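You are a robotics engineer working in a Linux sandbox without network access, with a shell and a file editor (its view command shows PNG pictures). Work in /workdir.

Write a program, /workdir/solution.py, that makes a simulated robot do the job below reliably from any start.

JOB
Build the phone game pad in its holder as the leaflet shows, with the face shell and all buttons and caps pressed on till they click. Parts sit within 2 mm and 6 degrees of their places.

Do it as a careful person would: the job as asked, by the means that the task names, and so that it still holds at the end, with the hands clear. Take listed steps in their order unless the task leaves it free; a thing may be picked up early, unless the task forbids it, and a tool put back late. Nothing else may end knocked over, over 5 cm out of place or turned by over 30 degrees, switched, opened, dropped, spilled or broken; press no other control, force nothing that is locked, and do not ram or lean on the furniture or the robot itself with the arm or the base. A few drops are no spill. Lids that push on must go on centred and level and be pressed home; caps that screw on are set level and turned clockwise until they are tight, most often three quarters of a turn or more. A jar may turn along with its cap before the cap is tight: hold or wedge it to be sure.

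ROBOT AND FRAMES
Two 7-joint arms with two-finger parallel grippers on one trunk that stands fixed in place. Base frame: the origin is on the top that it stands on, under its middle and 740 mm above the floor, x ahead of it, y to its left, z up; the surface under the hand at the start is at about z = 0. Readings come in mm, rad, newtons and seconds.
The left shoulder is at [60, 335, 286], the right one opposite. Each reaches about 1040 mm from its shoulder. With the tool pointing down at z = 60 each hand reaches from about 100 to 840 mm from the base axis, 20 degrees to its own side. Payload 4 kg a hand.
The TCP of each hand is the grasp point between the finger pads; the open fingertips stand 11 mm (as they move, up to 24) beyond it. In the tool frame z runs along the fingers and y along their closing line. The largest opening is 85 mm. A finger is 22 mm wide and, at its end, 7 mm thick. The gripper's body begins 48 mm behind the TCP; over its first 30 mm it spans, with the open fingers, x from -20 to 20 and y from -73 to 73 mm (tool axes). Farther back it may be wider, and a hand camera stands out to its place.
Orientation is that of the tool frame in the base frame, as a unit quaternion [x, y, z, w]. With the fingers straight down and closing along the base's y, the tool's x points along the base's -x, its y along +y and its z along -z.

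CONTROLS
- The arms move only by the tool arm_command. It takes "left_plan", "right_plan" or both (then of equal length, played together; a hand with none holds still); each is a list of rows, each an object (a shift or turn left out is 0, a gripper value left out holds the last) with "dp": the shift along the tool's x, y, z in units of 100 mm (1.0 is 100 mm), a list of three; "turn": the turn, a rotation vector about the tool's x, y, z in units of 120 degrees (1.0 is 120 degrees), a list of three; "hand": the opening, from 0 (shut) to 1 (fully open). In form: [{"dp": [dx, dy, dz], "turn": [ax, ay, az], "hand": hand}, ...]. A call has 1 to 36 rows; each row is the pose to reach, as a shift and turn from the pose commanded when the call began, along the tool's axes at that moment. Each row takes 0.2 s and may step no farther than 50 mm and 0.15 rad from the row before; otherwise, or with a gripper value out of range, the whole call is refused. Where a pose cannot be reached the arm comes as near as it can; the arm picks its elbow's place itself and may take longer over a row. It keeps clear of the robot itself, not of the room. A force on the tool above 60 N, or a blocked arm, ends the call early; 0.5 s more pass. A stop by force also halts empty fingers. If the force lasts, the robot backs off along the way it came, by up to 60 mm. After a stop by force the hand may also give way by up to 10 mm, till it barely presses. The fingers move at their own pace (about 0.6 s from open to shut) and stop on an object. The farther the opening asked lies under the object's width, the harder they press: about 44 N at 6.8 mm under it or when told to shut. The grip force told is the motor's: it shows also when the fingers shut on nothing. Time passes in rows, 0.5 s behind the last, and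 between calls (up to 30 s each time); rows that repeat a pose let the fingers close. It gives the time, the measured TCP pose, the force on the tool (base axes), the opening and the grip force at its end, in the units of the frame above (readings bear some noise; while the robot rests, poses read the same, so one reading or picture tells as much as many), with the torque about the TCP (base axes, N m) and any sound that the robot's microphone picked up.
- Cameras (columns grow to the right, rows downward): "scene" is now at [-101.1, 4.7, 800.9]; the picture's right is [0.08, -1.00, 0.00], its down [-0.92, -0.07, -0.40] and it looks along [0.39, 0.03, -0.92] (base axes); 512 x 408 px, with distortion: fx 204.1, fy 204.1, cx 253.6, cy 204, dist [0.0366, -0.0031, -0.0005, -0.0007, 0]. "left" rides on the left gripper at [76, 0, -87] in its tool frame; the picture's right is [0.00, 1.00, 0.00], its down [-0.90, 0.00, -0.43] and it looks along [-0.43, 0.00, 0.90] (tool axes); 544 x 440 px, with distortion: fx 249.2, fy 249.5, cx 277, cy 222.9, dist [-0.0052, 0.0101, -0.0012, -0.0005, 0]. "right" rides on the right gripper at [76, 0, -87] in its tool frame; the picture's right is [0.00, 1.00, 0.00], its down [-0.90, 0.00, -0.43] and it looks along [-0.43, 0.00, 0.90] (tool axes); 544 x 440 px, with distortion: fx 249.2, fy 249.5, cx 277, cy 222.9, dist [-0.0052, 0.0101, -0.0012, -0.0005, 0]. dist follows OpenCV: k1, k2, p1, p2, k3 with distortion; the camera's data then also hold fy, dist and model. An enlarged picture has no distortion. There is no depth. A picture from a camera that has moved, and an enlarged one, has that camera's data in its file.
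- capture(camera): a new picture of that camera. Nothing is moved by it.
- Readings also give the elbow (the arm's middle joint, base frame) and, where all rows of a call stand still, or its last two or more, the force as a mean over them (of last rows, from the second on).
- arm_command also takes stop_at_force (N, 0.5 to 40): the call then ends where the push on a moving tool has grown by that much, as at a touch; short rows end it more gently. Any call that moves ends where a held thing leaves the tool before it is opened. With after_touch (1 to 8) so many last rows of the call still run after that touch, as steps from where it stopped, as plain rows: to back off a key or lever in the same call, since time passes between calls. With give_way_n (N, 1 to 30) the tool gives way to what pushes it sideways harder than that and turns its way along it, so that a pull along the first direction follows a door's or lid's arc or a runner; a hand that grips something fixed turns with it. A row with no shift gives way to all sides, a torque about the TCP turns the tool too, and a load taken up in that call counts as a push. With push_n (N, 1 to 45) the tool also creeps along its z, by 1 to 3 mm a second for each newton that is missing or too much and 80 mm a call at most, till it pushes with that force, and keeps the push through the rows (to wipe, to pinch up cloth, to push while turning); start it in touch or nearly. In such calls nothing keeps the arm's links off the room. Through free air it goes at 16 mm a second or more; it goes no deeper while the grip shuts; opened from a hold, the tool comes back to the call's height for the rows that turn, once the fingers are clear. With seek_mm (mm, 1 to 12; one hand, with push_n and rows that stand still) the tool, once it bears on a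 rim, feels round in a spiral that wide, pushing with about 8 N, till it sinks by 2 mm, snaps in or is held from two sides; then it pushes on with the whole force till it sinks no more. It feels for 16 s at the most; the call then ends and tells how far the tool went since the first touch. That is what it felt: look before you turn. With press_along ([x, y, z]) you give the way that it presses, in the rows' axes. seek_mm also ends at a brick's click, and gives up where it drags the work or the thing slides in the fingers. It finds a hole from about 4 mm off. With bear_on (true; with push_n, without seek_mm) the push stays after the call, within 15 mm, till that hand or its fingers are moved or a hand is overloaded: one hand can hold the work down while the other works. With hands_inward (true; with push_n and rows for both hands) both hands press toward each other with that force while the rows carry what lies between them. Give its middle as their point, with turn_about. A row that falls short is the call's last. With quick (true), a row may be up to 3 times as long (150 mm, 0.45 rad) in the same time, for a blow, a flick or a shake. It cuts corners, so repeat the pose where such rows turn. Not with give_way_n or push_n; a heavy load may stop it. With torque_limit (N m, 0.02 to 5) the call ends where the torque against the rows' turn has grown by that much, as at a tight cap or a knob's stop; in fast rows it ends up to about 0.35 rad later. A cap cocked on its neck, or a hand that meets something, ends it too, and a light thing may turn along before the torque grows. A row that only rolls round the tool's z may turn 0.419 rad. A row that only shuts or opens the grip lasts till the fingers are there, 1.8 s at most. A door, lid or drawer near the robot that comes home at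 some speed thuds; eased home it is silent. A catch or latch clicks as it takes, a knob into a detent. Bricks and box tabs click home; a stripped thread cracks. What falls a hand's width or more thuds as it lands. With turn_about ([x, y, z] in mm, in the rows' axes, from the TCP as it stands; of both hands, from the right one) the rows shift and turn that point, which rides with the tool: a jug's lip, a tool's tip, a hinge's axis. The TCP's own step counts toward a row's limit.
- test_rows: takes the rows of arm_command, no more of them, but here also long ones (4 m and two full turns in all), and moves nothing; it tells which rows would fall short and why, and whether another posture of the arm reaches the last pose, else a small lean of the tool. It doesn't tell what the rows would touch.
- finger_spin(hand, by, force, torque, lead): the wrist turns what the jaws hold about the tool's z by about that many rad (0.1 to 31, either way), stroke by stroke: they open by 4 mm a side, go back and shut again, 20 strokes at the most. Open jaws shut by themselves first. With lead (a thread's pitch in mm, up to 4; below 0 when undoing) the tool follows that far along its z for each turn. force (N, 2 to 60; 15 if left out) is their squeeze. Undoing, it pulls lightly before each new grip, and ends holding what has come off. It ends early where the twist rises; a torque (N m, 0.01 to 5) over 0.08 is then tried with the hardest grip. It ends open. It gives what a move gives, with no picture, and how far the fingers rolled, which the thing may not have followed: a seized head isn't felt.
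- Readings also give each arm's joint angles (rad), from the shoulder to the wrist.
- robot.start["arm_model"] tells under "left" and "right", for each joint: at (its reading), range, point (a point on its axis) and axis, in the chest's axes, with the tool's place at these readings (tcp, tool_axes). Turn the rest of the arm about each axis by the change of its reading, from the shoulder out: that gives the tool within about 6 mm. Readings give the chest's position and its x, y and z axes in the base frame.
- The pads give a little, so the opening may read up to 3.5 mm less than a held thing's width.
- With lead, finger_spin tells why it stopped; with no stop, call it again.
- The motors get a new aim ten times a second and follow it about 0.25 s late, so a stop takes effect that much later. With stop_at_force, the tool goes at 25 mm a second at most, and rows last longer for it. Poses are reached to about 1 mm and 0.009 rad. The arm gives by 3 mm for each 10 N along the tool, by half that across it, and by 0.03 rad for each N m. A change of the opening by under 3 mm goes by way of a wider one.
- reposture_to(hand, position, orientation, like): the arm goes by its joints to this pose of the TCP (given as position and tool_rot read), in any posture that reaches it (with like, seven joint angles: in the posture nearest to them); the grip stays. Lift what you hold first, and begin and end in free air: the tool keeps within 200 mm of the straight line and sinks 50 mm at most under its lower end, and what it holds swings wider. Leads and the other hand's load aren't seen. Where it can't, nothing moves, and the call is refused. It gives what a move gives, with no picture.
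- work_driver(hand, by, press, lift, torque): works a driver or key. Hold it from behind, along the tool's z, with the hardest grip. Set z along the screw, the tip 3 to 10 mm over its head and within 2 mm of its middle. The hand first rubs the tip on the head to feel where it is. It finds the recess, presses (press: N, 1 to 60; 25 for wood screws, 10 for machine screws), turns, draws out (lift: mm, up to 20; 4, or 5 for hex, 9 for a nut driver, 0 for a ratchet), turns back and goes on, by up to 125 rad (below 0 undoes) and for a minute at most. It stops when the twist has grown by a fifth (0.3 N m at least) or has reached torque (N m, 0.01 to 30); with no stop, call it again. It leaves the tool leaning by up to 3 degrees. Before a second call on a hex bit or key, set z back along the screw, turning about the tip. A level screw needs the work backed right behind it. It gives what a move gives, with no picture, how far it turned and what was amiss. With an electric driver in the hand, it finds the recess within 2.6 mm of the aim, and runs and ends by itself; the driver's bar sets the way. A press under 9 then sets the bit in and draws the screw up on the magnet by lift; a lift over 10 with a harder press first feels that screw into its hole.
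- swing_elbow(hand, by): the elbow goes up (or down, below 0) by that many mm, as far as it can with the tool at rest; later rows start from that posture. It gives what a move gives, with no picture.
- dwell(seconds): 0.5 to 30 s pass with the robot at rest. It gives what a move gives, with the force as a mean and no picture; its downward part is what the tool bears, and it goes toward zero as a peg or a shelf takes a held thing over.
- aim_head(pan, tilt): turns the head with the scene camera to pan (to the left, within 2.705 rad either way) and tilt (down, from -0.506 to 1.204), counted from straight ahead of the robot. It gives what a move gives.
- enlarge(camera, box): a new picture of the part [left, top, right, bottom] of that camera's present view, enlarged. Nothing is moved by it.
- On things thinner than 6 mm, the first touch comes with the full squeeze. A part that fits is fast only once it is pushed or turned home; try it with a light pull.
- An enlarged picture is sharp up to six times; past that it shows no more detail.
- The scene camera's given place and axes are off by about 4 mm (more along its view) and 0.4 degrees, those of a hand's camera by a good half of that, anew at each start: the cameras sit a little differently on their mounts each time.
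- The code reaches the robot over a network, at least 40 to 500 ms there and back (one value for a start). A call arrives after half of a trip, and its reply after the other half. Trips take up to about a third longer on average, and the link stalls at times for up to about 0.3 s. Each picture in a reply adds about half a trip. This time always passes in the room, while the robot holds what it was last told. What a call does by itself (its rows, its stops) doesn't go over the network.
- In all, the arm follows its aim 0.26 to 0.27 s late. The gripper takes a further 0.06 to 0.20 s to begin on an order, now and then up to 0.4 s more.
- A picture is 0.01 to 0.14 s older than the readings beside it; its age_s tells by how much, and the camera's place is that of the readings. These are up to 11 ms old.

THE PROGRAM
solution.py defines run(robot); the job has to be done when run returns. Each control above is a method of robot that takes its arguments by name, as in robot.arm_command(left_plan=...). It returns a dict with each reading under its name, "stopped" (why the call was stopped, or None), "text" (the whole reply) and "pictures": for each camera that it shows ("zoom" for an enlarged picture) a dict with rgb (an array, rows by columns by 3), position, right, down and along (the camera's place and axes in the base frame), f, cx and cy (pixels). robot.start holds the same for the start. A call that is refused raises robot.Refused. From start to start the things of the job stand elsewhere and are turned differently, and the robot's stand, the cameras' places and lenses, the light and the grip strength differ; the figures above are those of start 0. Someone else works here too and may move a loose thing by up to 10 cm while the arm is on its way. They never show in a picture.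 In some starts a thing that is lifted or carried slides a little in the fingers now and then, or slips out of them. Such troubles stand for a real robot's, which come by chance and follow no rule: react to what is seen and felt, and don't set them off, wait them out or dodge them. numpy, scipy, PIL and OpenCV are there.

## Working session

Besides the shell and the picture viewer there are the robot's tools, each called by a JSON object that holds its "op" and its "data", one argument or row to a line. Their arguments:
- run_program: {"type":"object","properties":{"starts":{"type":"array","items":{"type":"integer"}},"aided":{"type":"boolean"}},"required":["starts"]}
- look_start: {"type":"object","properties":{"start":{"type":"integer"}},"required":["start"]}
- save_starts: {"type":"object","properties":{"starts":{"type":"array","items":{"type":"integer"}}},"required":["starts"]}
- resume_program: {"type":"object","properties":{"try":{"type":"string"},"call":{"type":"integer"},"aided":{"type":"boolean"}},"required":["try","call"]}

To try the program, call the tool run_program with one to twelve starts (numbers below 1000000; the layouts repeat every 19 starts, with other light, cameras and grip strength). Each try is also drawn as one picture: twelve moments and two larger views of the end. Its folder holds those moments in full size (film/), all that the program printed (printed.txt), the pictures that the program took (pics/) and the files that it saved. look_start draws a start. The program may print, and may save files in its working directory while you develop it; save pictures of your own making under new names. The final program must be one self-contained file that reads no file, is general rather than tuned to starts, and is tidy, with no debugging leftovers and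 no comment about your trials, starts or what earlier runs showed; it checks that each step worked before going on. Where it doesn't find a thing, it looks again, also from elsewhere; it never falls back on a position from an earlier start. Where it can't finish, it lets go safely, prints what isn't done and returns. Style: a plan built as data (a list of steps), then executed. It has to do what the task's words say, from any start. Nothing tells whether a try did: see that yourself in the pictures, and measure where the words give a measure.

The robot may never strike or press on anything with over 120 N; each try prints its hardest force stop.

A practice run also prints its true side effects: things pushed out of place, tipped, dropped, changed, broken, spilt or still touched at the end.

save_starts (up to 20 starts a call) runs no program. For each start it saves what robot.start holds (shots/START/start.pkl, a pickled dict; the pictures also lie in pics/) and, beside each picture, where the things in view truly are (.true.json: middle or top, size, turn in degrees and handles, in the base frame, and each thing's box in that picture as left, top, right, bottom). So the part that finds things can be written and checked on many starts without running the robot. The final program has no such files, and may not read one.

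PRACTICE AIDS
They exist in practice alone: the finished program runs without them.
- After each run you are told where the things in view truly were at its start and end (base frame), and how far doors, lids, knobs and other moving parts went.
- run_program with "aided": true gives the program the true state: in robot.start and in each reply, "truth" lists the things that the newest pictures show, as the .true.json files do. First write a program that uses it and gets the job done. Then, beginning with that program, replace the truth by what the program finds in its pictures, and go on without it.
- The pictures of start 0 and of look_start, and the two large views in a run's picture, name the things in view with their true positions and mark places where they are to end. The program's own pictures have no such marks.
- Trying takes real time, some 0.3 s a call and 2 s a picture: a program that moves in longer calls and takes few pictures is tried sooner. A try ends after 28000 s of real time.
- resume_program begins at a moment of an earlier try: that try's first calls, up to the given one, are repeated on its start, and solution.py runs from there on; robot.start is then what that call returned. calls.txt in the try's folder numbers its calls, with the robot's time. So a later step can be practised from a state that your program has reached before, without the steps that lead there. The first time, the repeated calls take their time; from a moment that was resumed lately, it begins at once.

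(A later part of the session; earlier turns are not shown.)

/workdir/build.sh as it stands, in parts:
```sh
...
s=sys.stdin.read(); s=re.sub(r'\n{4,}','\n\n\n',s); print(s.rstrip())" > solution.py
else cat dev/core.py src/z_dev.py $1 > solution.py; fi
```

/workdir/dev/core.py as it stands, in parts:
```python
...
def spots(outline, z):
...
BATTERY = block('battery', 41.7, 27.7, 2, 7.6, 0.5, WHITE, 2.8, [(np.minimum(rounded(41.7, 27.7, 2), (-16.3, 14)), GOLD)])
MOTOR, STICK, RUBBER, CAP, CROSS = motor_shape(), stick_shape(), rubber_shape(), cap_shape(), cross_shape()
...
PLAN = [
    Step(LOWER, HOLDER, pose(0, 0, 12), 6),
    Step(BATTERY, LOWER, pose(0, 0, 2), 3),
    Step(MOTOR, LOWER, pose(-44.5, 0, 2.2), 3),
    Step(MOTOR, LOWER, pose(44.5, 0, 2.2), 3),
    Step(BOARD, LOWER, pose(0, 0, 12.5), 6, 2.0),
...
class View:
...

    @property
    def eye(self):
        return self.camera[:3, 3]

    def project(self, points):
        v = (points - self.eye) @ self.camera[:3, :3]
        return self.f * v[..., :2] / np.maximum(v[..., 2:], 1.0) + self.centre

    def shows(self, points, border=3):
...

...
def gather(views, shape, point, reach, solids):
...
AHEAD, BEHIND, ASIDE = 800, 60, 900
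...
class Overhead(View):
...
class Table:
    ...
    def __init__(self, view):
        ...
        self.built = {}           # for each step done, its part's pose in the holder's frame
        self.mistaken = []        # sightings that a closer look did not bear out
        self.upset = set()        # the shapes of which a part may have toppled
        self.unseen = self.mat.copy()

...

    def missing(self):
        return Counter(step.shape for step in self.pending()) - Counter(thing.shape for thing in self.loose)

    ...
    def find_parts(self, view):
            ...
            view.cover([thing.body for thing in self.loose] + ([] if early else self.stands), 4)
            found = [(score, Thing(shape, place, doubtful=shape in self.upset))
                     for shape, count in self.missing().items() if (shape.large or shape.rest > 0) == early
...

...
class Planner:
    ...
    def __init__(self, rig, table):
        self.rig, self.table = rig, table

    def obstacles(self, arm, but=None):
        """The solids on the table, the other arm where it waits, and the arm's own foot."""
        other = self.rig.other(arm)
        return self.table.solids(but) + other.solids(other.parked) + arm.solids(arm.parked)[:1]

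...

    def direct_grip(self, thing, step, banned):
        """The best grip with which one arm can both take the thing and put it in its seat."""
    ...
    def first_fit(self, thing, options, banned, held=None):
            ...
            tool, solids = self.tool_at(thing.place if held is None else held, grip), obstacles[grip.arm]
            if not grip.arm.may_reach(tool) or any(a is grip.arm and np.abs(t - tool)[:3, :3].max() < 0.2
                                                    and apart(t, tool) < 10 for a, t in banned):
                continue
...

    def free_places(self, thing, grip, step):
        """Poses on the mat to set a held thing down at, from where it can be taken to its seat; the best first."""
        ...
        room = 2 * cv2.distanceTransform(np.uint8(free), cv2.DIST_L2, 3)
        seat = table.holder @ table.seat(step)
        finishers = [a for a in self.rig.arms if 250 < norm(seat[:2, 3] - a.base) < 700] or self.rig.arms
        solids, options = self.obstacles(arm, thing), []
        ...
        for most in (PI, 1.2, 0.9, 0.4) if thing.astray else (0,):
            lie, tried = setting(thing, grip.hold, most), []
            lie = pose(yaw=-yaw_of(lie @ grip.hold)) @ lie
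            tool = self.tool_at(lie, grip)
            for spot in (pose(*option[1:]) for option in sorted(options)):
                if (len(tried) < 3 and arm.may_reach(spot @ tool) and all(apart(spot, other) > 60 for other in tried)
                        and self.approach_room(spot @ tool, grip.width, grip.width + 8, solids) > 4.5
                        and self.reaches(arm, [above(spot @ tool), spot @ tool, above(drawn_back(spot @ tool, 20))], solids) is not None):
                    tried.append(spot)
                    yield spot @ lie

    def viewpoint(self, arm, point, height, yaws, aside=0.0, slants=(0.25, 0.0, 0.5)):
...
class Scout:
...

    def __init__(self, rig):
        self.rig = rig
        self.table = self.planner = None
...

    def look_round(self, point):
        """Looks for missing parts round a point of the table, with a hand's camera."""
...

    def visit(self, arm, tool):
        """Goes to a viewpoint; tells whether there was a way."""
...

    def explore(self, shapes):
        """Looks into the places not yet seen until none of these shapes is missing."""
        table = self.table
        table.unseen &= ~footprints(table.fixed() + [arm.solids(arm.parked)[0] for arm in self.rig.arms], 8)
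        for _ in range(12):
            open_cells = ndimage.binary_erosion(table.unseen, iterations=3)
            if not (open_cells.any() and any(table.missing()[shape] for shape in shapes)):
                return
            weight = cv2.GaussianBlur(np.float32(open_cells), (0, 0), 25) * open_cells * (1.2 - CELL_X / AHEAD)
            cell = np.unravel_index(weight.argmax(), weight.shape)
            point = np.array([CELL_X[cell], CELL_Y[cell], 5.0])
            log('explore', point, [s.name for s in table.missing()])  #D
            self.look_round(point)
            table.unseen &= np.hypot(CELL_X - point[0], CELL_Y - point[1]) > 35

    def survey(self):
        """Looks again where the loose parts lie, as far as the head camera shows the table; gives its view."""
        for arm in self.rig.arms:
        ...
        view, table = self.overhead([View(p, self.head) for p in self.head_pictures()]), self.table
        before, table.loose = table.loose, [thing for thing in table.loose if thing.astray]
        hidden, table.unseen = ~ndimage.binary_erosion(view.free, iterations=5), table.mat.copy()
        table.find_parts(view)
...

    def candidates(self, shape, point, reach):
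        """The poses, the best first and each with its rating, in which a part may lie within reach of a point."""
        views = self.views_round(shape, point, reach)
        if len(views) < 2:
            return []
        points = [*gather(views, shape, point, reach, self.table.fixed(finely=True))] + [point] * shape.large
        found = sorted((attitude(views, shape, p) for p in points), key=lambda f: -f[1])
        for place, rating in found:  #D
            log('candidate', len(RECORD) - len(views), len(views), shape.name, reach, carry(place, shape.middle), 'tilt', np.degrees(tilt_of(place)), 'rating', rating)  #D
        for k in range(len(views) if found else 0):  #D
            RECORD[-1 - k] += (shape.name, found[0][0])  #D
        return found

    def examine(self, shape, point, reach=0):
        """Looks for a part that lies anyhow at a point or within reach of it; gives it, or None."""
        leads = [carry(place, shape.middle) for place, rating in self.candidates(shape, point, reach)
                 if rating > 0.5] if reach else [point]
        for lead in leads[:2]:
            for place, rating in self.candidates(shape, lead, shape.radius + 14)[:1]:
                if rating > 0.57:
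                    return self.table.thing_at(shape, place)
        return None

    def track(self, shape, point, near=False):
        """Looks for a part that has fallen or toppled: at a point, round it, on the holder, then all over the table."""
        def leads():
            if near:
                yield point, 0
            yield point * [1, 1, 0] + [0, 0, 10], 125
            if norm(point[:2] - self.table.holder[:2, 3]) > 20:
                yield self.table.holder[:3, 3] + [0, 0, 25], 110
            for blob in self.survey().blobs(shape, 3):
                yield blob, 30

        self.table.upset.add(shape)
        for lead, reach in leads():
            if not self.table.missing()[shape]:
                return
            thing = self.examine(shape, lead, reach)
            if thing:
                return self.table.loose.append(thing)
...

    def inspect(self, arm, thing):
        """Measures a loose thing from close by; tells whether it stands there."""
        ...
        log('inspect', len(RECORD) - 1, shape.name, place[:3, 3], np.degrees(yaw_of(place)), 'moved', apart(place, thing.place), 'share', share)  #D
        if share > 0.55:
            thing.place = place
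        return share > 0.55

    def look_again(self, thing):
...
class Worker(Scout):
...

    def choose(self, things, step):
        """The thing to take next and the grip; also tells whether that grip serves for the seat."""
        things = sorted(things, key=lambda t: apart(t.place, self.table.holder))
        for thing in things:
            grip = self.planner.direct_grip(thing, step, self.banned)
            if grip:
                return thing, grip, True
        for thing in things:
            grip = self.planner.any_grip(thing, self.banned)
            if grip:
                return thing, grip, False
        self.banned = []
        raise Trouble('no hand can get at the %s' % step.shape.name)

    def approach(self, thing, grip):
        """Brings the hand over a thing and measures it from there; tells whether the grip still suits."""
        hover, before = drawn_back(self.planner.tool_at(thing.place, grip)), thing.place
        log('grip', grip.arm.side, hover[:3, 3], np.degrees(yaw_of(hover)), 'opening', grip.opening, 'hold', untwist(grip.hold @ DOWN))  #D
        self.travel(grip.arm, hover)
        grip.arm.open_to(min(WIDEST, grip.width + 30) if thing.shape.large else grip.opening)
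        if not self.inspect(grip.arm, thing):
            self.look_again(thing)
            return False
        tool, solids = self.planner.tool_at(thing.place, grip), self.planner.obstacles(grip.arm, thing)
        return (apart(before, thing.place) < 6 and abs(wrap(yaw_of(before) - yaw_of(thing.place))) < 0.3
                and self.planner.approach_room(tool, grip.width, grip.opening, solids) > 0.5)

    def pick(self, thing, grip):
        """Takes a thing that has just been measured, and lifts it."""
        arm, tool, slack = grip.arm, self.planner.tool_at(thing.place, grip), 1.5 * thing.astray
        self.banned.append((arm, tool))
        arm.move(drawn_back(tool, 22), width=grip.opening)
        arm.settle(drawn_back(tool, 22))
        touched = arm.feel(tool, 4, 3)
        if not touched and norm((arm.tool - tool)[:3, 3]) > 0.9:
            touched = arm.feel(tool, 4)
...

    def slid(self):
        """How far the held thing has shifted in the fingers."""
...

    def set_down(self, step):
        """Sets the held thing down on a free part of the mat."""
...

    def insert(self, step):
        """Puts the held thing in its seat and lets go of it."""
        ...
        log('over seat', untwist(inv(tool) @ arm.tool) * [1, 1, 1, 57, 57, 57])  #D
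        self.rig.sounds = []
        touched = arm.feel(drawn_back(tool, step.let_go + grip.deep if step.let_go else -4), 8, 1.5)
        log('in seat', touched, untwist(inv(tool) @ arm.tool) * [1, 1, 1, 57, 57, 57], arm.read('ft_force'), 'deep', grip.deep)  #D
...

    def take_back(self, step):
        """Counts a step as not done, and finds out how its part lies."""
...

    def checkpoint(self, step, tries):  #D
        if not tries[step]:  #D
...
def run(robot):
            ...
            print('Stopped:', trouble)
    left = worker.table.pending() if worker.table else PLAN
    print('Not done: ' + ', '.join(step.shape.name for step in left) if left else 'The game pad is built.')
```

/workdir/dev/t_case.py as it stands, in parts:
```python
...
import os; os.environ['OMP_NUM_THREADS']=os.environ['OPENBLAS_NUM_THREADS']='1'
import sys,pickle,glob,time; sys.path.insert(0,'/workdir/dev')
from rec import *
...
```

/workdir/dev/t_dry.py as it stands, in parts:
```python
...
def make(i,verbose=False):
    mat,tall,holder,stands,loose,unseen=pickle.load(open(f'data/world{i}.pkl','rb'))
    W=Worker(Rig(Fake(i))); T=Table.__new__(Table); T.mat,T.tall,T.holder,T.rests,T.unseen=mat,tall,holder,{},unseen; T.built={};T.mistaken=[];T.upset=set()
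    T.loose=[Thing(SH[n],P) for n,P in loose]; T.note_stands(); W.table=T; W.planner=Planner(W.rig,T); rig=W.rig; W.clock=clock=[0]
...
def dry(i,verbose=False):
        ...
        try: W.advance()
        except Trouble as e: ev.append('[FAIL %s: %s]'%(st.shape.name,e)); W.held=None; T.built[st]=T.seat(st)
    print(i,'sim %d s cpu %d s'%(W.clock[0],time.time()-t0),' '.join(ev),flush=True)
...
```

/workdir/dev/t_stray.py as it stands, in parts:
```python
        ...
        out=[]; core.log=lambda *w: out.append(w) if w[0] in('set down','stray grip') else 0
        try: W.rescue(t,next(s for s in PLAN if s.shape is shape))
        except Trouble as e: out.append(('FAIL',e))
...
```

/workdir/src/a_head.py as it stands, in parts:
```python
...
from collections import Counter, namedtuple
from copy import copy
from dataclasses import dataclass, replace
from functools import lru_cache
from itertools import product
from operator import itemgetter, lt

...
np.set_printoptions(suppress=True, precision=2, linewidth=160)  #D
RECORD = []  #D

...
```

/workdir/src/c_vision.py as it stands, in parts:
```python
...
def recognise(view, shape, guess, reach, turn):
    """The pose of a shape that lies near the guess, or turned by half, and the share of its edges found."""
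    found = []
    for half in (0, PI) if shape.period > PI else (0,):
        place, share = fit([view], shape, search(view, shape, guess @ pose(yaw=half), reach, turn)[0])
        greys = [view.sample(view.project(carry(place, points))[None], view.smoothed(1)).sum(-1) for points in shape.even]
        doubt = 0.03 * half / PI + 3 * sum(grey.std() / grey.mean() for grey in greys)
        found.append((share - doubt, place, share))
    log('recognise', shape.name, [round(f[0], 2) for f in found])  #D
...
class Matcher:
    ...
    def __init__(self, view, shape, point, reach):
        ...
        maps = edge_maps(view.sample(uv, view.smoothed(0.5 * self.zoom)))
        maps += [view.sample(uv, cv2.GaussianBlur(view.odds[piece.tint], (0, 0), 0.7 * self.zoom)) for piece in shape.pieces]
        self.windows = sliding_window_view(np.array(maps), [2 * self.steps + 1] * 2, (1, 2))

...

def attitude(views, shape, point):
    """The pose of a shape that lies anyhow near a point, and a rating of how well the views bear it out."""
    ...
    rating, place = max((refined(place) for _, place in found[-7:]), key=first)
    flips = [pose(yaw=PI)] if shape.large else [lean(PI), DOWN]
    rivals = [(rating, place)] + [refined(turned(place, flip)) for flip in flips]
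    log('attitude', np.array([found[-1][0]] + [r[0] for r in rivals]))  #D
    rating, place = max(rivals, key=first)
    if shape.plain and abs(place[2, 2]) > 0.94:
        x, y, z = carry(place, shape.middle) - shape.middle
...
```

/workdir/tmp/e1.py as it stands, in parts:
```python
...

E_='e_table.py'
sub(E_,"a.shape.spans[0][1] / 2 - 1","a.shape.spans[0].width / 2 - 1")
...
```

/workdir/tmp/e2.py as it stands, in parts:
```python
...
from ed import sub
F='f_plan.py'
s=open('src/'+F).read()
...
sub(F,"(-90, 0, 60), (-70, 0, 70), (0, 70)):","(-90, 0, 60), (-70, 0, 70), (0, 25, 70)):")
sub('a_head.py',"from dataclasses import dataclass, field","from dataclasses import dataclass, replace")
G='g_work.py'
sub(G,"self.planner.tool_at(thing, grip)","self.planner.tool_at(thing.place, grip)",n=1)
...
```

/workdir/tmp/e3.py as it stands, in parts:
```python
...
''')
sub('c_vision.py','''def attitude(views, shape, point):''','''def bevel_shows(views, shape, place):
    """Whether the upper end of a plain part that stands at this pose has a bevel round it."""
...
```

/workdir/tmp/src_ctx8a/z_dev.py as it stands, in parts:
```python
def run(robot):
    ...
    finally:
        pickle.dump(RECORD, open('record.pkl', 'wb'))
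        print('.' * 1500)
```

```bash
cd /workdir; python3 - <<'E'
import sys; sys.path.insert(0,'/workdir/dev')
from ed import sub
V='c_vision.py'
sub(V,'''def attitude(views, shape, point):''','''def sidedness(view, shape, place):
    """How much a view speaks for a pose, by the stripe on the battery's top or the countersink in a rubber's underside."""
    eye = carry(inv(place), view.eye)
    facing = eye[2] / norm(eye)
    if shape is BATTERY and facing > 0.2:
        tint, points = shape.patches[1]
        return 0.05 * view.sample(view.project(carry(place, points))[None], view.odds[tint]).mean()
    if shape is RUBBER and abs(facing) > 0.3:
        rings = np.array([spots(circle(radius), shape.height * (facing > 0)) for radius in np.linspace(3.5, 4.5, 9)])
        greys = np.log(view.sample(view.project(carry(place, rings)), view.smoothed(0.8)) + 10)
        return np.sign(facing) * max(0.08 - np.median(norm(greys[4:] - greys[:-4]).max(0)), -0.06)
    return 0.0


def attitude(views, shape, point):''')
sub(V,"    rating, place = max(rivals, key=first)\n","    rating, place = max(rivals, key=lambda r: r[0] + sum(sidedness(view, shape, r[1]) for view in views))\n")
sub(V,"flips = [pose(yaw=PI)] if shape.large else [lean(PI), DOWN]","flips = [pose(yaw=PI)] + [lean(PI), DOWN] * (not shape.large)")
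sub(V,'''        doubt = 0.03 * half / PI + 3 * sum(grey.std() / grey.mean() for grey in greys)
''','''        marks = [tints_of(view.sample(view.project(carry(place, points))[None], view.rgb)) for _, points in shape.patches[1:]]
        doubt = 0.03 * half / PI + 3 * sum(grey.std() / grey.mean() for grey in greys) + sum(m[..., 2].mean() for m in marks)
''')
sub(V,'''    """The pose of a shape that lies near the guess, or turned by half, and the share of its edges found."""''','''    """The pose of a shape that lies near the guess, or turned by half, and the share of its edges found.

    The right way round, its even spots look even and its marks are yellow.
    """''')
sub(V,'''        maps += [view.sample(uv, cv2.GaussianBlur(view.odds[piece.tint], (0, 0), 0.7 * self.zoom)) for piece in shape.pieces]
''','''        for piece in shape.pieces:
            odds = view.sample(uv, cv2.GaussianBlur(view.odds[piece.tint], (0, 0), 0.7 * self.zoom))
            maps.append(np.minimum(odds, 4 * shape.area / grain ** 2 / ((odds > 0).sum() + 1)))
''')
E
./build.sh; time python3 dev/t_case.py 019 43:1 43:3 73:1 45:9 45:10 50:1 50:3 66:1 66:2 66:3 51:6 51:1 53:11 43:6 44:4 58:3 2>&1 | cut -c1-170
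```

```text
019_43:1 battery 3 R38 [1.64] m 0.77 tilt 0 low 0.9 [1.06 0.77 0.74 0.65 0.77] | err 0.8 true 0.0  t 1+6
019_43:3 battery 3 R38 [1.64] m 0.83 tilt 1 low 0.5 [1.16 0.83 0.83 0.73 0.83] | err 0.9 true 0.0  t 1+6
019_44:4 battery 3 R38 [1.5] m 0.82 tilt 26 low 0.9 [0.96 0.82 0.67 0.75 0.76] | err 0.5 true 27.0  t 1+6
019_43:6 rumble m 3 R27 [0.77] m 0.69 tilt 3 low -0.1 [0.8  0.69 0.46 0.53 0.4 ] | err 0.5 true 0.0  t 1+10
019_45:9 contact  3 R30 [1.21] m 0.99 tilt 0 low -0.5 [1.27 1.   1.   0.99 0.99] | err 1.2 true 0.0  t 0+4
019_45:10 contact  3 R30 [1.65] m 0.97 tilt 179 low -0.5 [1.35 0.97 0.96 0.97 0.97] | err 1.2 true 180.0  t 0+4
019_50:1 rumble m 3 R27 [0.9] m 0.61 tilt 95 low 12.1 [0.58 0.61 0.44 0.38 0.3 ] | err 0.6 true 89.0  t 1+9
019_51:1 rumble m 3 R27 [0.64] m 0.69 tilt 91 low -0.0 [0.81 0.69 0.54 0.49 0.41] | err 0.4 true 90.0  t 1+9
019_51:6 contact  3 R30 [0.56] m 0.80 tilt 31 low 2.2 [0.79 0.8  0.8  0.8  0.8 ] | err 0.5 true 29.0  t 1+5
019_50:3 rumble m 3 R27 [0.9  0.52 0.44] m 0.58 tilt 93 low 11.9 [0.56 0.58 0.43 0.4  0.3 ] [0.39 0.36 0.34 0.33 0.3 ] [0.38 0.38 0.34 0.28 0.27] | err 0.4 true 89.0  t 1
019_53:11 directio 3 R30 [0.43] m 0.67 tilt 58 low 0.1 [0.69 0.67 0.67 0.32 0.33] | err 1.1 true 58.0  t 0+6
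019_58:3 contact  3 R30 [1.71] m 0.93 tilt 180 low -0.3 [1.34 0.93 0.93 0.93 0.93] | err 1.2 true 180.0  t 0+4
019_66:1 rumble m 3 R27 [1.21] m 0.67 tilt 88 low 17.4 [0.64 0.67 0.51 0.45 0.34] | err 0.9 true 90.0  t 1+8
019_66:2 rumble m 3 R27 [1.16] m 0.62 tilt 90 low 14.1 [0.6  0.62 0.5  0.43 0.38] | err 0.7 true 90.0  t 1+8
019_66:3 rumble m 3 R27 [1.14] m 0.49 tilt 166 low 12.7 [0.56 0.49 0.44 0.37 0.37] | err 14.1 true 90.0 BAD t 1+8
019_73:1 battery 3 R38 [1.66] m 0.85 tilt 0 low 1.0 [1.17 0.86 0.85 0.85 0.75] | err 1.4 true 0.0  t 1+5
real	1m8.515s
user	2m7.053s
sys	0m0.506s
```

View /workdir/tmp/rec.png

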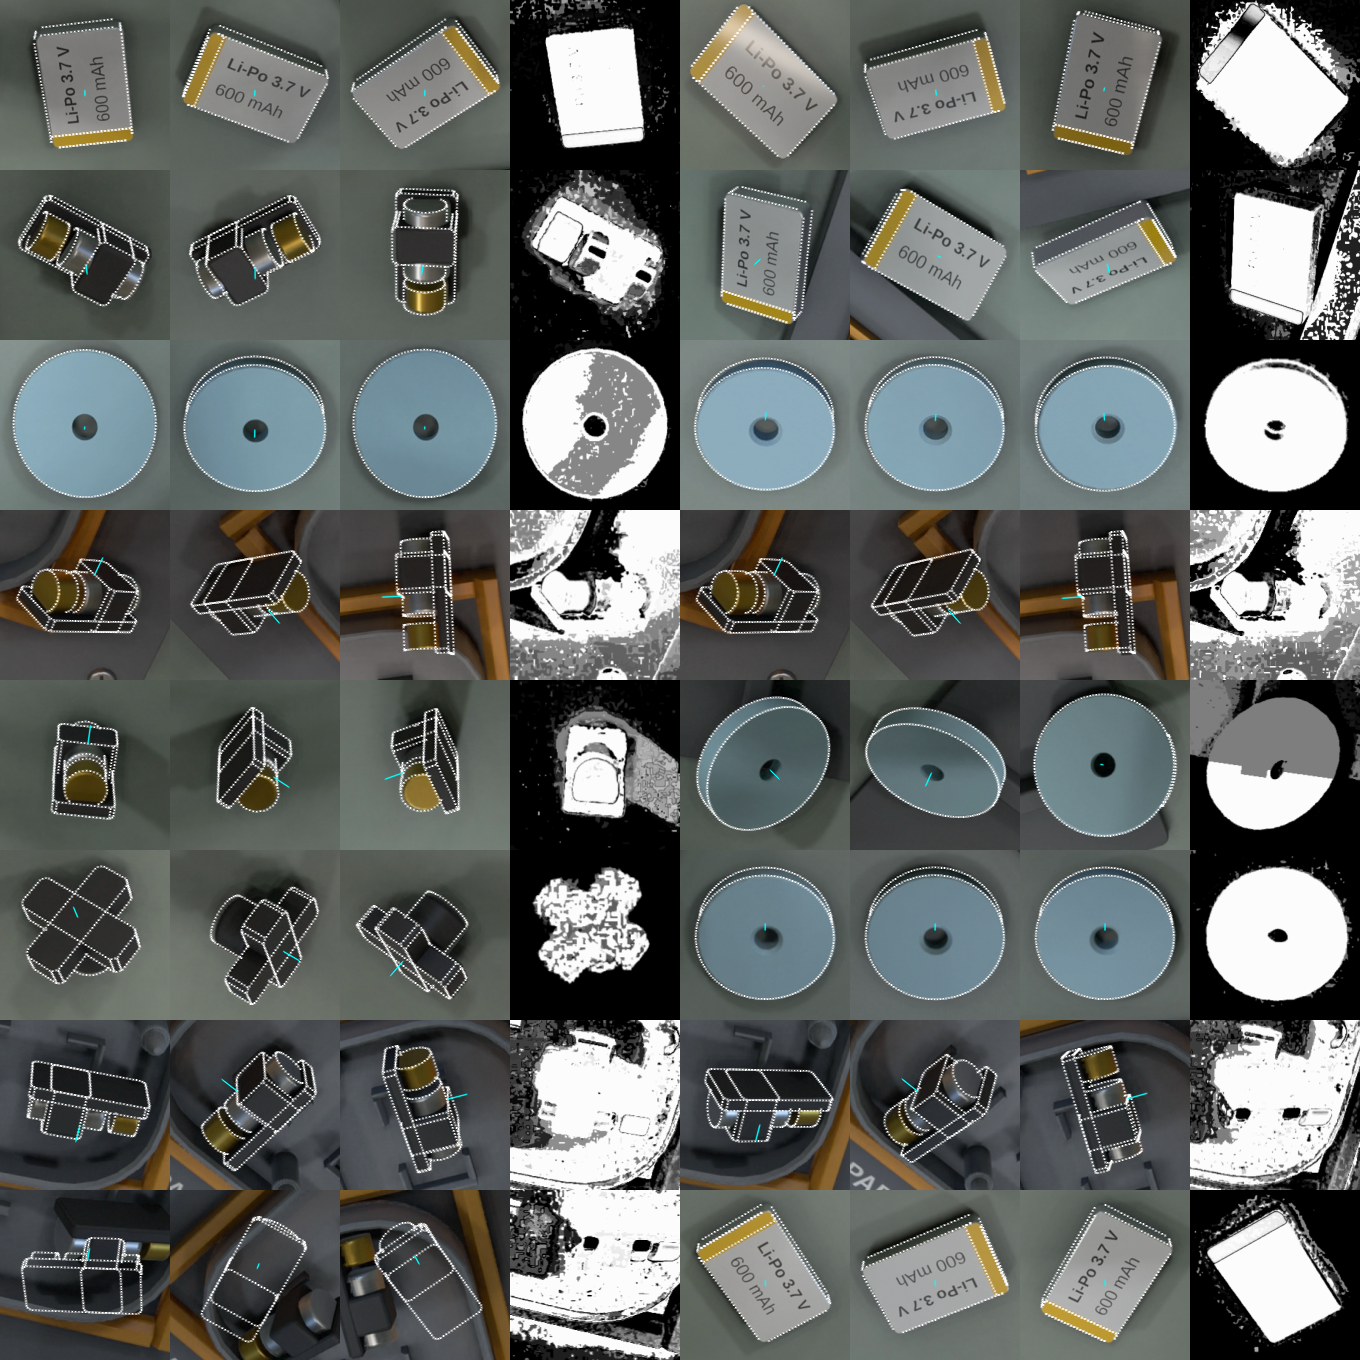

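```bash
cd /workdir; cat > tmp/e3.py <<'E'
import sys,re; sys.path.insert(0,'/workdir/dev')
from ed import sub
G='g_work.py'; F='f_plan.py'; T='e_table.py'
# ---- planner keeps the bans
s=open('src/'+F).read().replace(', banned','').replace("        self.rig, self.table = rig, table\n","""        self.rig, self.table = rig, table
        self.failures = []            # arms with the poses at which they have failed

    def has_failed(self, arm, tool, within):
        return any(a is arm and np.abs(t - tool)[:3, :3].max() < 0.2 and apart(t, tool) < within for a, t in self.failures)
""")
open('src/'+F,'w').write(s)
sub(F,'''            if not grip.arm.may_reach(tool) or any(a is grip.arm and np.abs(t - tool)[:3, :3].max() < 0.2
                                                    and apart(t, tool) < 10 for a, t in banned):''','''            if not grip.arm.may_reach(tool) or self.has_failed(grip.arm, tool, 10):''')
sub(F,'''            lie, tried = setting(thing, grip.hold, most), []
            lie = pose(yaw=-yaw_of(lie @ grip.hold)) @ lie
            tool = self.tool_at(lie, grip)
            for spot in (pose(*option[1:]) for option in sorted(options)):
                if (len(tried) < 3 and arm.may_reach(spot @ tool) and all(apart(spot, other) > 60 for other in tried)
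                        and self.approach_room(spot @ tool, grip.width, grip.width + 8, solids) > 4.5
                        and self.reaches(arm, [above(spot @ tool), spot @ tool, above(drawn_back(spot @ tool, 20))], solids) is not None):
                    tried.append(spot)
                    yield spot @ lie
''','''            lie = setting(thing, grip.hold, most)
            lie = pose(yaw=-yaw_of(lie @ grip.hold)) @ lie
            held = self.tool_at(lie, grip)
            for spot in (pose(*option[1:]) for option in sorted(options)):
                tool = spot @ held
                if (arm.may_reach(tool) and not self.has_failed(arm, tool, 70)
                        and self.approach_room(tool, grip.width, grip.width + 8, solids) > 4.5
                        and self.reaches(arm, [above(tool), tool, above(drawn_back(tool, 20))], solids) is not None):
                    yield spot @ lie
''')
# ---- table
sub(T,'''        self.upset = set()        # the shapes of which a part may have toppled
''','''        self.traces = {}          # for each shape of which a part may have toppled, where that was last seen
''')
sub(T,'''        self.mistaken = []''','''        self.checked = set()      # the steps whose parts are known to sit as they should
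        self.mistaken = []''')
sub(T,"shape in self.upset","shape in self.traces")
sub(T,'''    @property
    def body(self):
        return self.shape.body.at(self.place)
''','''    @property
    def body(self):
        return self.shape.body.at(self.place)

    @property
    def middle(self):
        return carry(self.place, self.shape.middle)
''')
sub(T,'''    def missing(self):''','''    def seats(self, thing, step):
        """Whether a thing lies in a step's seat, though maybe not pressed home."""
        off = inv(self.holder @ self.seat(step)) @ thing.place
        turn = wrap(yaw_of(off), thing.shape.period) if thing.shape.period else 0
        return (thing.shape is step.shape and norm(off[:2, 3]) < 1.6 and abs(turn) < 0.1
                and abs(off[2, 3]) < 1.5 + 3 * (step.press > 0) and tilt_of(off) < 0.01 + 1.5 / thing.shape.radius)

    def shake(self):
        """Counts the parts that lie open and loose on the pad as not checked."""
        self.checked -= {*takewhile(lambda step: not (step.press or step.shape.large), reversed(self.built))}

    def missing(self):''')
sub('a_head.py',"from itertools import product\n","from itertools import islice, product, takewhile\n")
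s=open('src/'+G).read()
def swap(a,b,new):
    global s
    i=s.index(a); j=s.index(b,i); s=s[:i]+new+s[j:]
swap("    def look_round(","    def visit(",'''    def view_from_above(self, point, height):
        """Brings a hand's camera over a point; gives the arm, or None."""
        for arm in sorted(self.rig.arms, key=lambda a: norm(point[:2] - a.base)):
            tool = self.planner.viewpoint(arm, point, height, arm.bearing(point) + np.array([0, 0.8, -0.8, 1.6, -1.6, 2.4, -2.4]))
            if tool is not None and self.visit(arm, tool):
                return arm
        return None

    def look_round(self, point):
        """Looks for missing parts round a point of the table, with a hand's camera; gives the views taken."""
        arm = self.view_from_above(point, 190)
        views = [self.overhead([arm.look(spots(circle(150, *point[:2]), 0))])] if arm else []
        for view in views:
            self.table.find_parts(view)
        return views

''')
swap("    def explore(","    def survey(",'''    def explore(self, shapes):
        """Looks into the places not yet seen until none of these shapes is missing; gives the views taken."""
        table, views = self.table, []
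        table.unseen &= ~footprints(table.fixed() + [arm.solids(arm.parked)[0] for arm in self.rig.arms], 8)
        for _ in range(12):
            open_cells = ndimage.binary_erosion(table.unseen, iterations=3)
            if not (open_cells.any() and any(table.missing()[shape] for shape in shapes)):
                break
            weight = cv2.GaussianBlur(np.float32(open_cells), (0, 0), 25) * open_cells * (1.2 - CELL_X / AHEAD)
            cell = np.unravel_index(weight.argmax(), weight.shape)
            point = np.array([CELL_X[cell], CELL_Y[cell], 5.0])
            log('explore', point, [s.name for s in table.missing()])  #D
            views += self.look_round(point)
            table.unseen &= np.hypot(CELL_X - point[0], CELL_Y - point[1]) > 35
        return views

''')
s=s.replace("[thing for thing in table.loose if thing.astray]\n        hidden","[thing for thing in table.loose if thing.astray or thing.doubtful]\n        hidden")
swap("    def candidates(","    def inspect(",'''    def candidates(self, shape, point, reach):
        """The poses, the best first and each with its rating, in which a part may lie within reach of a point."""
        views, found = self.views_round(shape, point, reach), []
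        if len(views) < 2:
            return []
        for lead in [*gather(views, shape, point, reach, self.table.fixed(finely=True)), point]:
            place, rating = attitude(views, shape, lead)
            if not self.table.has(Thing(shape, place)):
                found.append((place, rating))
                if rating > 0.74:
                    break
        found.sort(key=lambda f: -f[1])
        for place, rating in found:  #D
            log('candidate', len(RECORD) - len(views), len(views), shape.name, reach, carry(place, shape.middle), 'tilt', np.degrees(tilt_of(place)), 'rating', rating)  #D
        for k in range(len(views) if found else 0):  #D
            RECORD[-1 - k] += (shape.name, found[0][0])  #D
        self.note_case(shape, point, reach, len(views), found)  #D
        return found

    def note_case(self, shape, point, reach, n, found):  #D
        t = self.table  #D
        CASES.append(dict(shape=shape.name, point=point, reach=reach, first=len(RECORD) - n, n=n, holder=t.holder, mat={a.side: a.mat for a in self.rig.arms}, built=[(PLAN.index(s), p) for s, p in t.built.items()], loose=[(x.shape.name, x.place) for x in t.loose], rests={s.name: [vars(p) for p in v] for s, v in t.rests.items()}, tall=[vars(p) for p in t.tall], found=found, truth=self.rig.readings.get('truth')))  #D

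    def examine(self, shape, point, reach=0):
        """Looks for a part that lies anyhow at a point or within reach of it; gives it, or None."""
        leads = [carry(place, shape.middle) for place, rating in self.candidates(shape, point, reach)
                 if rating > 0.47] if reach else [point]
        for lead in leads[:2]:
            for place, rating in self.candidates(shape, lead, shape.radius + 14)[:1]:
                if rating > 0.55:
                    return self.table.thing_at(shape, place)
        return None

    def leads(self, shape, point, near):
        """Where a lost part may be, as points with a reach: where it was last seen, on the holder, then all over the table."""
        table = self.table
        if near:
            yield point, 0
        yield point * [1, 1, 0] + [0, 0, 10], 125
        if norm(point[:2] - table.holder[:2, 3]) > 20:
            yield table.holder[:3, 3] + [0, 0, 25], 110
        for blob in self.survey().blobs(shape, 3):
            yield blob, 30
        for view in self.explore([shape]):
            for blob in view.blobs(shape, 1):
                yield blob, 30
        cells = np.dstack([CELL_X, CELL_Y])[45::90, 45::90][table.mat[45::90, 45::90]]
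        for cell in sorted(cells, key=lambda c: norm(c - point[:2])):
            yield np.r_[cell, 10], 125

    def track(self, shape, point, near=False):
        """Looks for a part that has fallen or toppled near a point; gives it if it was seen from close by."""
        self.table.traces[shape] = point
        for lead, reach in self.leads(shape, point, near):
            if not self.table.missing()[shape]:
                return None
            thing = self.examine(shape, lead, reach)
            if thing:
                self.table.loose.append(thing)
                return thing
        return None

    def find(self, shape):
        """Looks for a part of which there is no trace."""
        self.explore([shape])
        if self.table.missing()[shape]:
            self.track(shape, self.table.traces.get(shape, self.table.holder[:3, 3]))
        if not any(thing.shape is shape for thing in self.table.loose):
            raise Trouble('no %s is to be found' % shape.name)

''')
s=s.replace('''        if share > 0.55:
            thing.place = place
''','''        if share > 0.55:
            thing.place = place
            self.table.note_stands()
''')
swap("    def __init__(self, rig):\n        super()","    def pick(",'''    def choose(self, things, step):
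        """The thing to take next and the grip; also tells whether that grip serves for the seat."""
        things = sorted(things, key=lambda t: apart(t.place, self.table.holder))
        for direct, thing in product((True, False), things):
            grip = self.planner.direct_grip(thing, step) if direct else self.planner.any_grip(thing)
            if grip:
                return thing, grip, direct
        self.planner.failures.clear()
        raise Trouble('no hand can get at the %s' % step.shape.name)

    @contextmanager
    def trying(self, arm, tool):
        """Notes a pose of the tool as one to avoid if what is done there goes wrong."""
        try:
            yield
        except Trouble as trouble:
            if not isinstance(trouble, Slip):
                self.planner.failures.append((arm, tool))
            raise

    def approach(self, thing, grip):
        """Brings the hand over a thing and measures it from there; tells whether the grip still suits."""
        before, tool = thing.place, self.planner.tool_at(thing.place, grip)
        log('grip', grip.arm.side, tool[:3, 3], np.degrees(yaw_of(tool)), 'opening', grip.opening, 'hold', untwist(grip.hold @ DOWN))  #D
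        with self.trying(grip.arm, tool):
            self.travel(grip.arm, drawn_back(tool))
        grip.arm.open_to(min(WIDEST, grip.width + 30) if thing.shape.large else grip.opening)
        if not self.inspect(grip.arm, thing):
            self.look_again(thing)
            return False
        tool, solids = self.planner.tool_at(thing.place, grip), self.planner.obstacles(grip.arm, thing)
        return (norm((before - thing.place)[:3, 3]) < 6 and abs(wrap(yaw_of(before) - yaw_of(thing.place))) < 0.3
                and self.planner.approach_room(tool, grip.width, grip.opening, solids) > 0.5)

''')
swap("    def pick(","    def slid(",'''    def grasp(self, thing, grip, tool):
        """Brings the fingers round a thing and shuts them."""
        arm, slack = grip.arm, 1.5 * thing.astray
        arm.move(drawn_back(tool, 22), width=grip.opening)
        arm.settle(drawn_back(tool, 22))
        thing.doubtful = True
        touched = arm.feel(tool, 4, 3)
        if not touched and norm((arm.tool - tool)[:3, 3]) > 0.9:
            touched = arm.feel(tool, 4)
        log('at grip', touched, untwist(inv(tool) @ arm.tool) * [1, 1, 1, 57, 57, 57], arm.read('ft_force'))  #D
        if norm((arm.tool - tool)[:3, 3]) > (1.4 + slack if touched else 2.5):
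            arm.move(drawn_back(tool, 22), 8)
            raise Trouble('something is in the way of the fingers')
        least = 6 if grip.rough else grip.width
        arm.open_to(least - 7)
        log('shut', arm.width, arm.read('finger_force'), untwist(inv(tool) @ arm.tool) * [1, 1, 1, 57, 57, 57])  #D
        if not max(least - 3.5, 3) < arm.width < grip.width + 1.5 + slack:
            arm.open_to(grip.opening)
            arm.move(drawn_back(tool, 22), 8)
            raise Trouble('the fingers did not get the %s' % thing.shape.name)

    def pick(self, thing, grip):
        """Takes a thing that has just been measured, and lifts it."""
        arm, tool = grip.arm, self.planner.tool_at(thing.place, grip)
        with self.trying(arm, tool):
            self.grasp(thing, grip, tool)
        shift = untwist(inv(arm.tool) @ thing.place @ pose(yaw=grip.turn) @ grip.hold)
        self.held = thing, replace(grip, hold=grip.hold @ pose(-shift[0], 0, -shift[2]), turn=0.0, deep=-shift[2])
        self.table.loose.remove(thing)
        self.rig.sounds = []
        arm.move(above(arm.tool, 12), 6)
        arm.move(drawn_back(tool, -CARRY / tool[2, 2]))

''')
swap("    def set_down(","    def insert(",'''    def set_down(self):
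        """Sets the held thing down on a free part of the mat."""
        thing, grip = self.held
        arm = grip.arm
        for place in islice(self.planner.free_places(thing, grip), 8):
            tool = self.planner.tool_at(place, grip)
            if self.visit(arm, above(tool)):
                break
            self.planner.failures.append((arm, tool))
        else:
            raise Trouble('there is no free place for the %s' % thing.shape.name)
        log('set down', place[:3, 3], 'tilt', np.degrees(tilt_of(place)), 'lean', 180 - np.degrees(tilt_of(tool)), 'fall', (tool - place @ grip.hold)[2, 3])  #D
        with self.trying(arm, tool):
            arm.move(above(tool, 12))
            arm.feel(above(tool, -6), 2.5, 1.2)
        log('on mat', (arm.tool - tool)[:3, 3], arm.read('ft_force'))  #D
        middle = carry(arm.tool @ inv(grip.hold), thing.shape.middle)
        self.table.loose.append(Thing(thing.shape, pose(*middle[:2], 0, yaw_of(place)), doubtful=thing.astray))
        self.let_go(8)
        arm.move(above(drawn_back(arm.tool, 10), 2), 5)
        arm.move(above(drawn_back(tool, 20)))

    def rescue(self, thing):
        """Takes a thing that is astray and stands it on the mat, or turns it toward that."""
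        grip = self.planner.stray_grip(thing)
        if not grip:
            self.planner.failures.clear()
            raise Trouble('no hand can get at the fallen %s' % thing.shape.name)
        tool = self.planner.tool_at(thing.place, grip)
        log('stray grip', grip.arm.side, tool[:3, 3], 'width', grip.width, grip.opening, 'lean', 180 - np.degrees(tilt_of(tool)), 'rough' * grip.rough)  #D
        with self.trying(grip.arm, tool):
            self.travel(grip.arm, drawn_back(tool))
        if apart(thing.place, self.table.holder) < 80 + thing.shape.radius:
            self.table.shake()
        self.pick(thing, grip)
        self.set_down()

''')
s=s.replace("        self.rig.sounds = []\n        touched = arm.feel(drawn_back(tool, step","        touched = arm.feel(drawn_back(tool, step")
swap("    def take_back(","    def checkpoint(",'''    def secure(self, step, arm=None):
        """Presses the part in a step's seat on, if it has to click, and checks it; else the step counts as not done."""
        table = self.table
        seat = Thing(step.shape, table.holder @ table.built[step])
        arm = arm or self.view_from_above(seat.middle, 100)
        if not arm:
            raise Trouble('no hand gets to the %s' % step.shape.name)
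        clicked = step.press and self.press(arm, step)
        arm.open_to(WIDEST if step.shape.large else 40)
        if (self.sits(arm, step) and not step.press) or clicked:
            table.checked |= {*table.built} if step.shape.large else {step}
        else:
            print('TAKE BACK', clicked)  #D
            del table.built[step]
            table.shake()
            self.track(step.shape, seat.middle, near=True)

    def reconsider(self, thing):
        """Looks at a thing from several sides, and puts down how it lies."""
        self.table.loose.remove(thing)
        seen = self.examine(thing.shape, thing.middle)
        if seen:
            self.table.loose.append(seen)
        else:
            self.track(thing.shape, thing.middle)

    def advance(self):
        """Does the next thing that brings the plan on."""
        table = self.table
        for thing in table.loose:
            if thing.astray:
                return self.reconsider(thing) if thing.doubtful else self.rescue(thing)
        for step in reversed(table.built):
            if step not in table.checked:
                return self.secure(step)
        step = table.pending()[0]
        things = [thing for thing in table.loose if thing.shape is step.shape]
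        if not things:
            return self.find(step.shape)
        for thing in things:
            if thing.doubtful:
                return self.reconsider(thing)
        thing, grip, direct = self.choose(things, step)
        if self.approach(thing, grip):
            self.pick(thing, grip)
            if not direct:
                return self.set_down()
            self.insert(step)
            self.secure(step, grip.arm)

    def retrieve(self, shape, point):
        """Finds a part that has slipped out of the fingers at a point; it may have fallen into its seat."""
        table = self.table
        if norm(point[:2] - table.holder[:2, 3]) < 130 + shape.radius:
            table.shake()
        thing = self.track(shape, point)
        for step in takewhile(lambda step: step.shape is shape, table.pending()):
            if thing and table.seats(thing, step):
                log('in its seat')  #D
                table.loose.remove(thing)
                table.built[step] = table.seat(step)

    def recover(self, trouble):
        """Gets the hands free and clear after something went wrong, and finds out how things lie."""
        thing, grip = self.held or (None, None)
        if thing and isinstance(trouble, Slip):
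            log('SLIP at', grip.arm.tool[:3, 3], self.rig.readings['clock'])  #D
            self.table.traces[thing.shape] = grip.arm.tool[:3, 3]
            self.let_go(10)
        for arm in self.rig.arms:
            if arm.tool[2, 3] < 90:
                arm.move(above(arm.tool, min(CARRY, 95 - arm.tool[2, 3])), 8)
        if self.held:
            self.set_down()
        elif thing:
            self.retrieve(thing.shape, self.table.traces[thing.shape])
        elif not isinstance(trouble, Refusal) and not any(thing.astray for thing in self.table.loose):
            self.survey()

    def work(self):
        """Does the steps of the plan in their order."""
        tries, trouble = Counter(), None
        while self.table.undone():
            step = self.table.undone()[0]
            self.checkpoint(step, tries)  #D
            tries[step] += 1
            if tries[step] > 50:
                raise trouble or Trouble('the %s does not come to its place' % step.shape.name)
            try:
                if trouble:
                    self.recover(trouble)
                else:
                    self.advance()
                trouble = None
            except Trouble as error:
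                trouble = error
                print('TROUBLE', error)  #D

''')
s=s.replace("left = worker.table.pending() if","left = worker.table.undone() if")
open('src/'+G,'w').write(s)
sub(T,'''    def seats(self''','''    def undone(self):
        return [step for step in PLAN if step not in self.checked]

    def has(self, thing):
        """Whether a part of this shape is known to be there already."""
        known = self.loose + [Thing(step.shape, self.holder @ place) for step, place in self.built.items()]
        return any(other.shape is thing.shape and norm(other.middle - thing.middle) < 5 for other in known)

    def seats(self''')
sub(F,"def free_places(self, thing, grip, step):","def free_places(self, thing, grip):")
sub(F,"seat = table.holder @ table.seat(step)\n        finishers","seat = table.holder @ table.seat(next(step for step in table.pending() if step.shape is shape))\n        finishers")
sub('a_head.py',"from copy import copy\n","from contextlib import contextmanager\nfrom copy import copy\n")
sub('a_head.py',"RECORD = []  #D","RECORD, CASES = [], []  #D")
sub('z_dev.py',"        pickle.dump(RECORD, open('record.pkl', 'wb'))\n","        pickle.dump(RECORD, open('record.pkl', 'wb'))\n        pickle.dump(CASES, open('cases.pkl', 'wb'))\n")
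sub('z_dev.py',"worker.table.pending()","worker.table.undone()")
E
python3 tmp/e3.py && ./build.sh && sed -i 's/T.upset=set()/T.traces={};T.checked=set()/; s/W.held=None; T.built\[st\]=T.seat(st)/W.held=None; T.built[st]=T.seat(st); T.checked.add(st)/' dev/t_dry.py && sed -i 's/W.rescue(t,next(s for s in PLAN if s.shape is shape))/W.rescue(t)/' dev/t_stray.py && python3 -m pyflakes dev/core.py 2>&1 | head; python3 dev/t_dry.py 0 16 | cut -c1-200
```

```text
python3.13: No module named pyflakes
0 sim 528 s cpu 6 s R L L L L L L L L L L L R R R R R R R R*thumb(t14) R
16 sim 720 s cpu 11 s R L L*rumbl(t14) R L*rumbl(t35) L L L*conta(t0) R L L*stick(t25) R L R L L L*shoul(t14) L L L L L R R L
```

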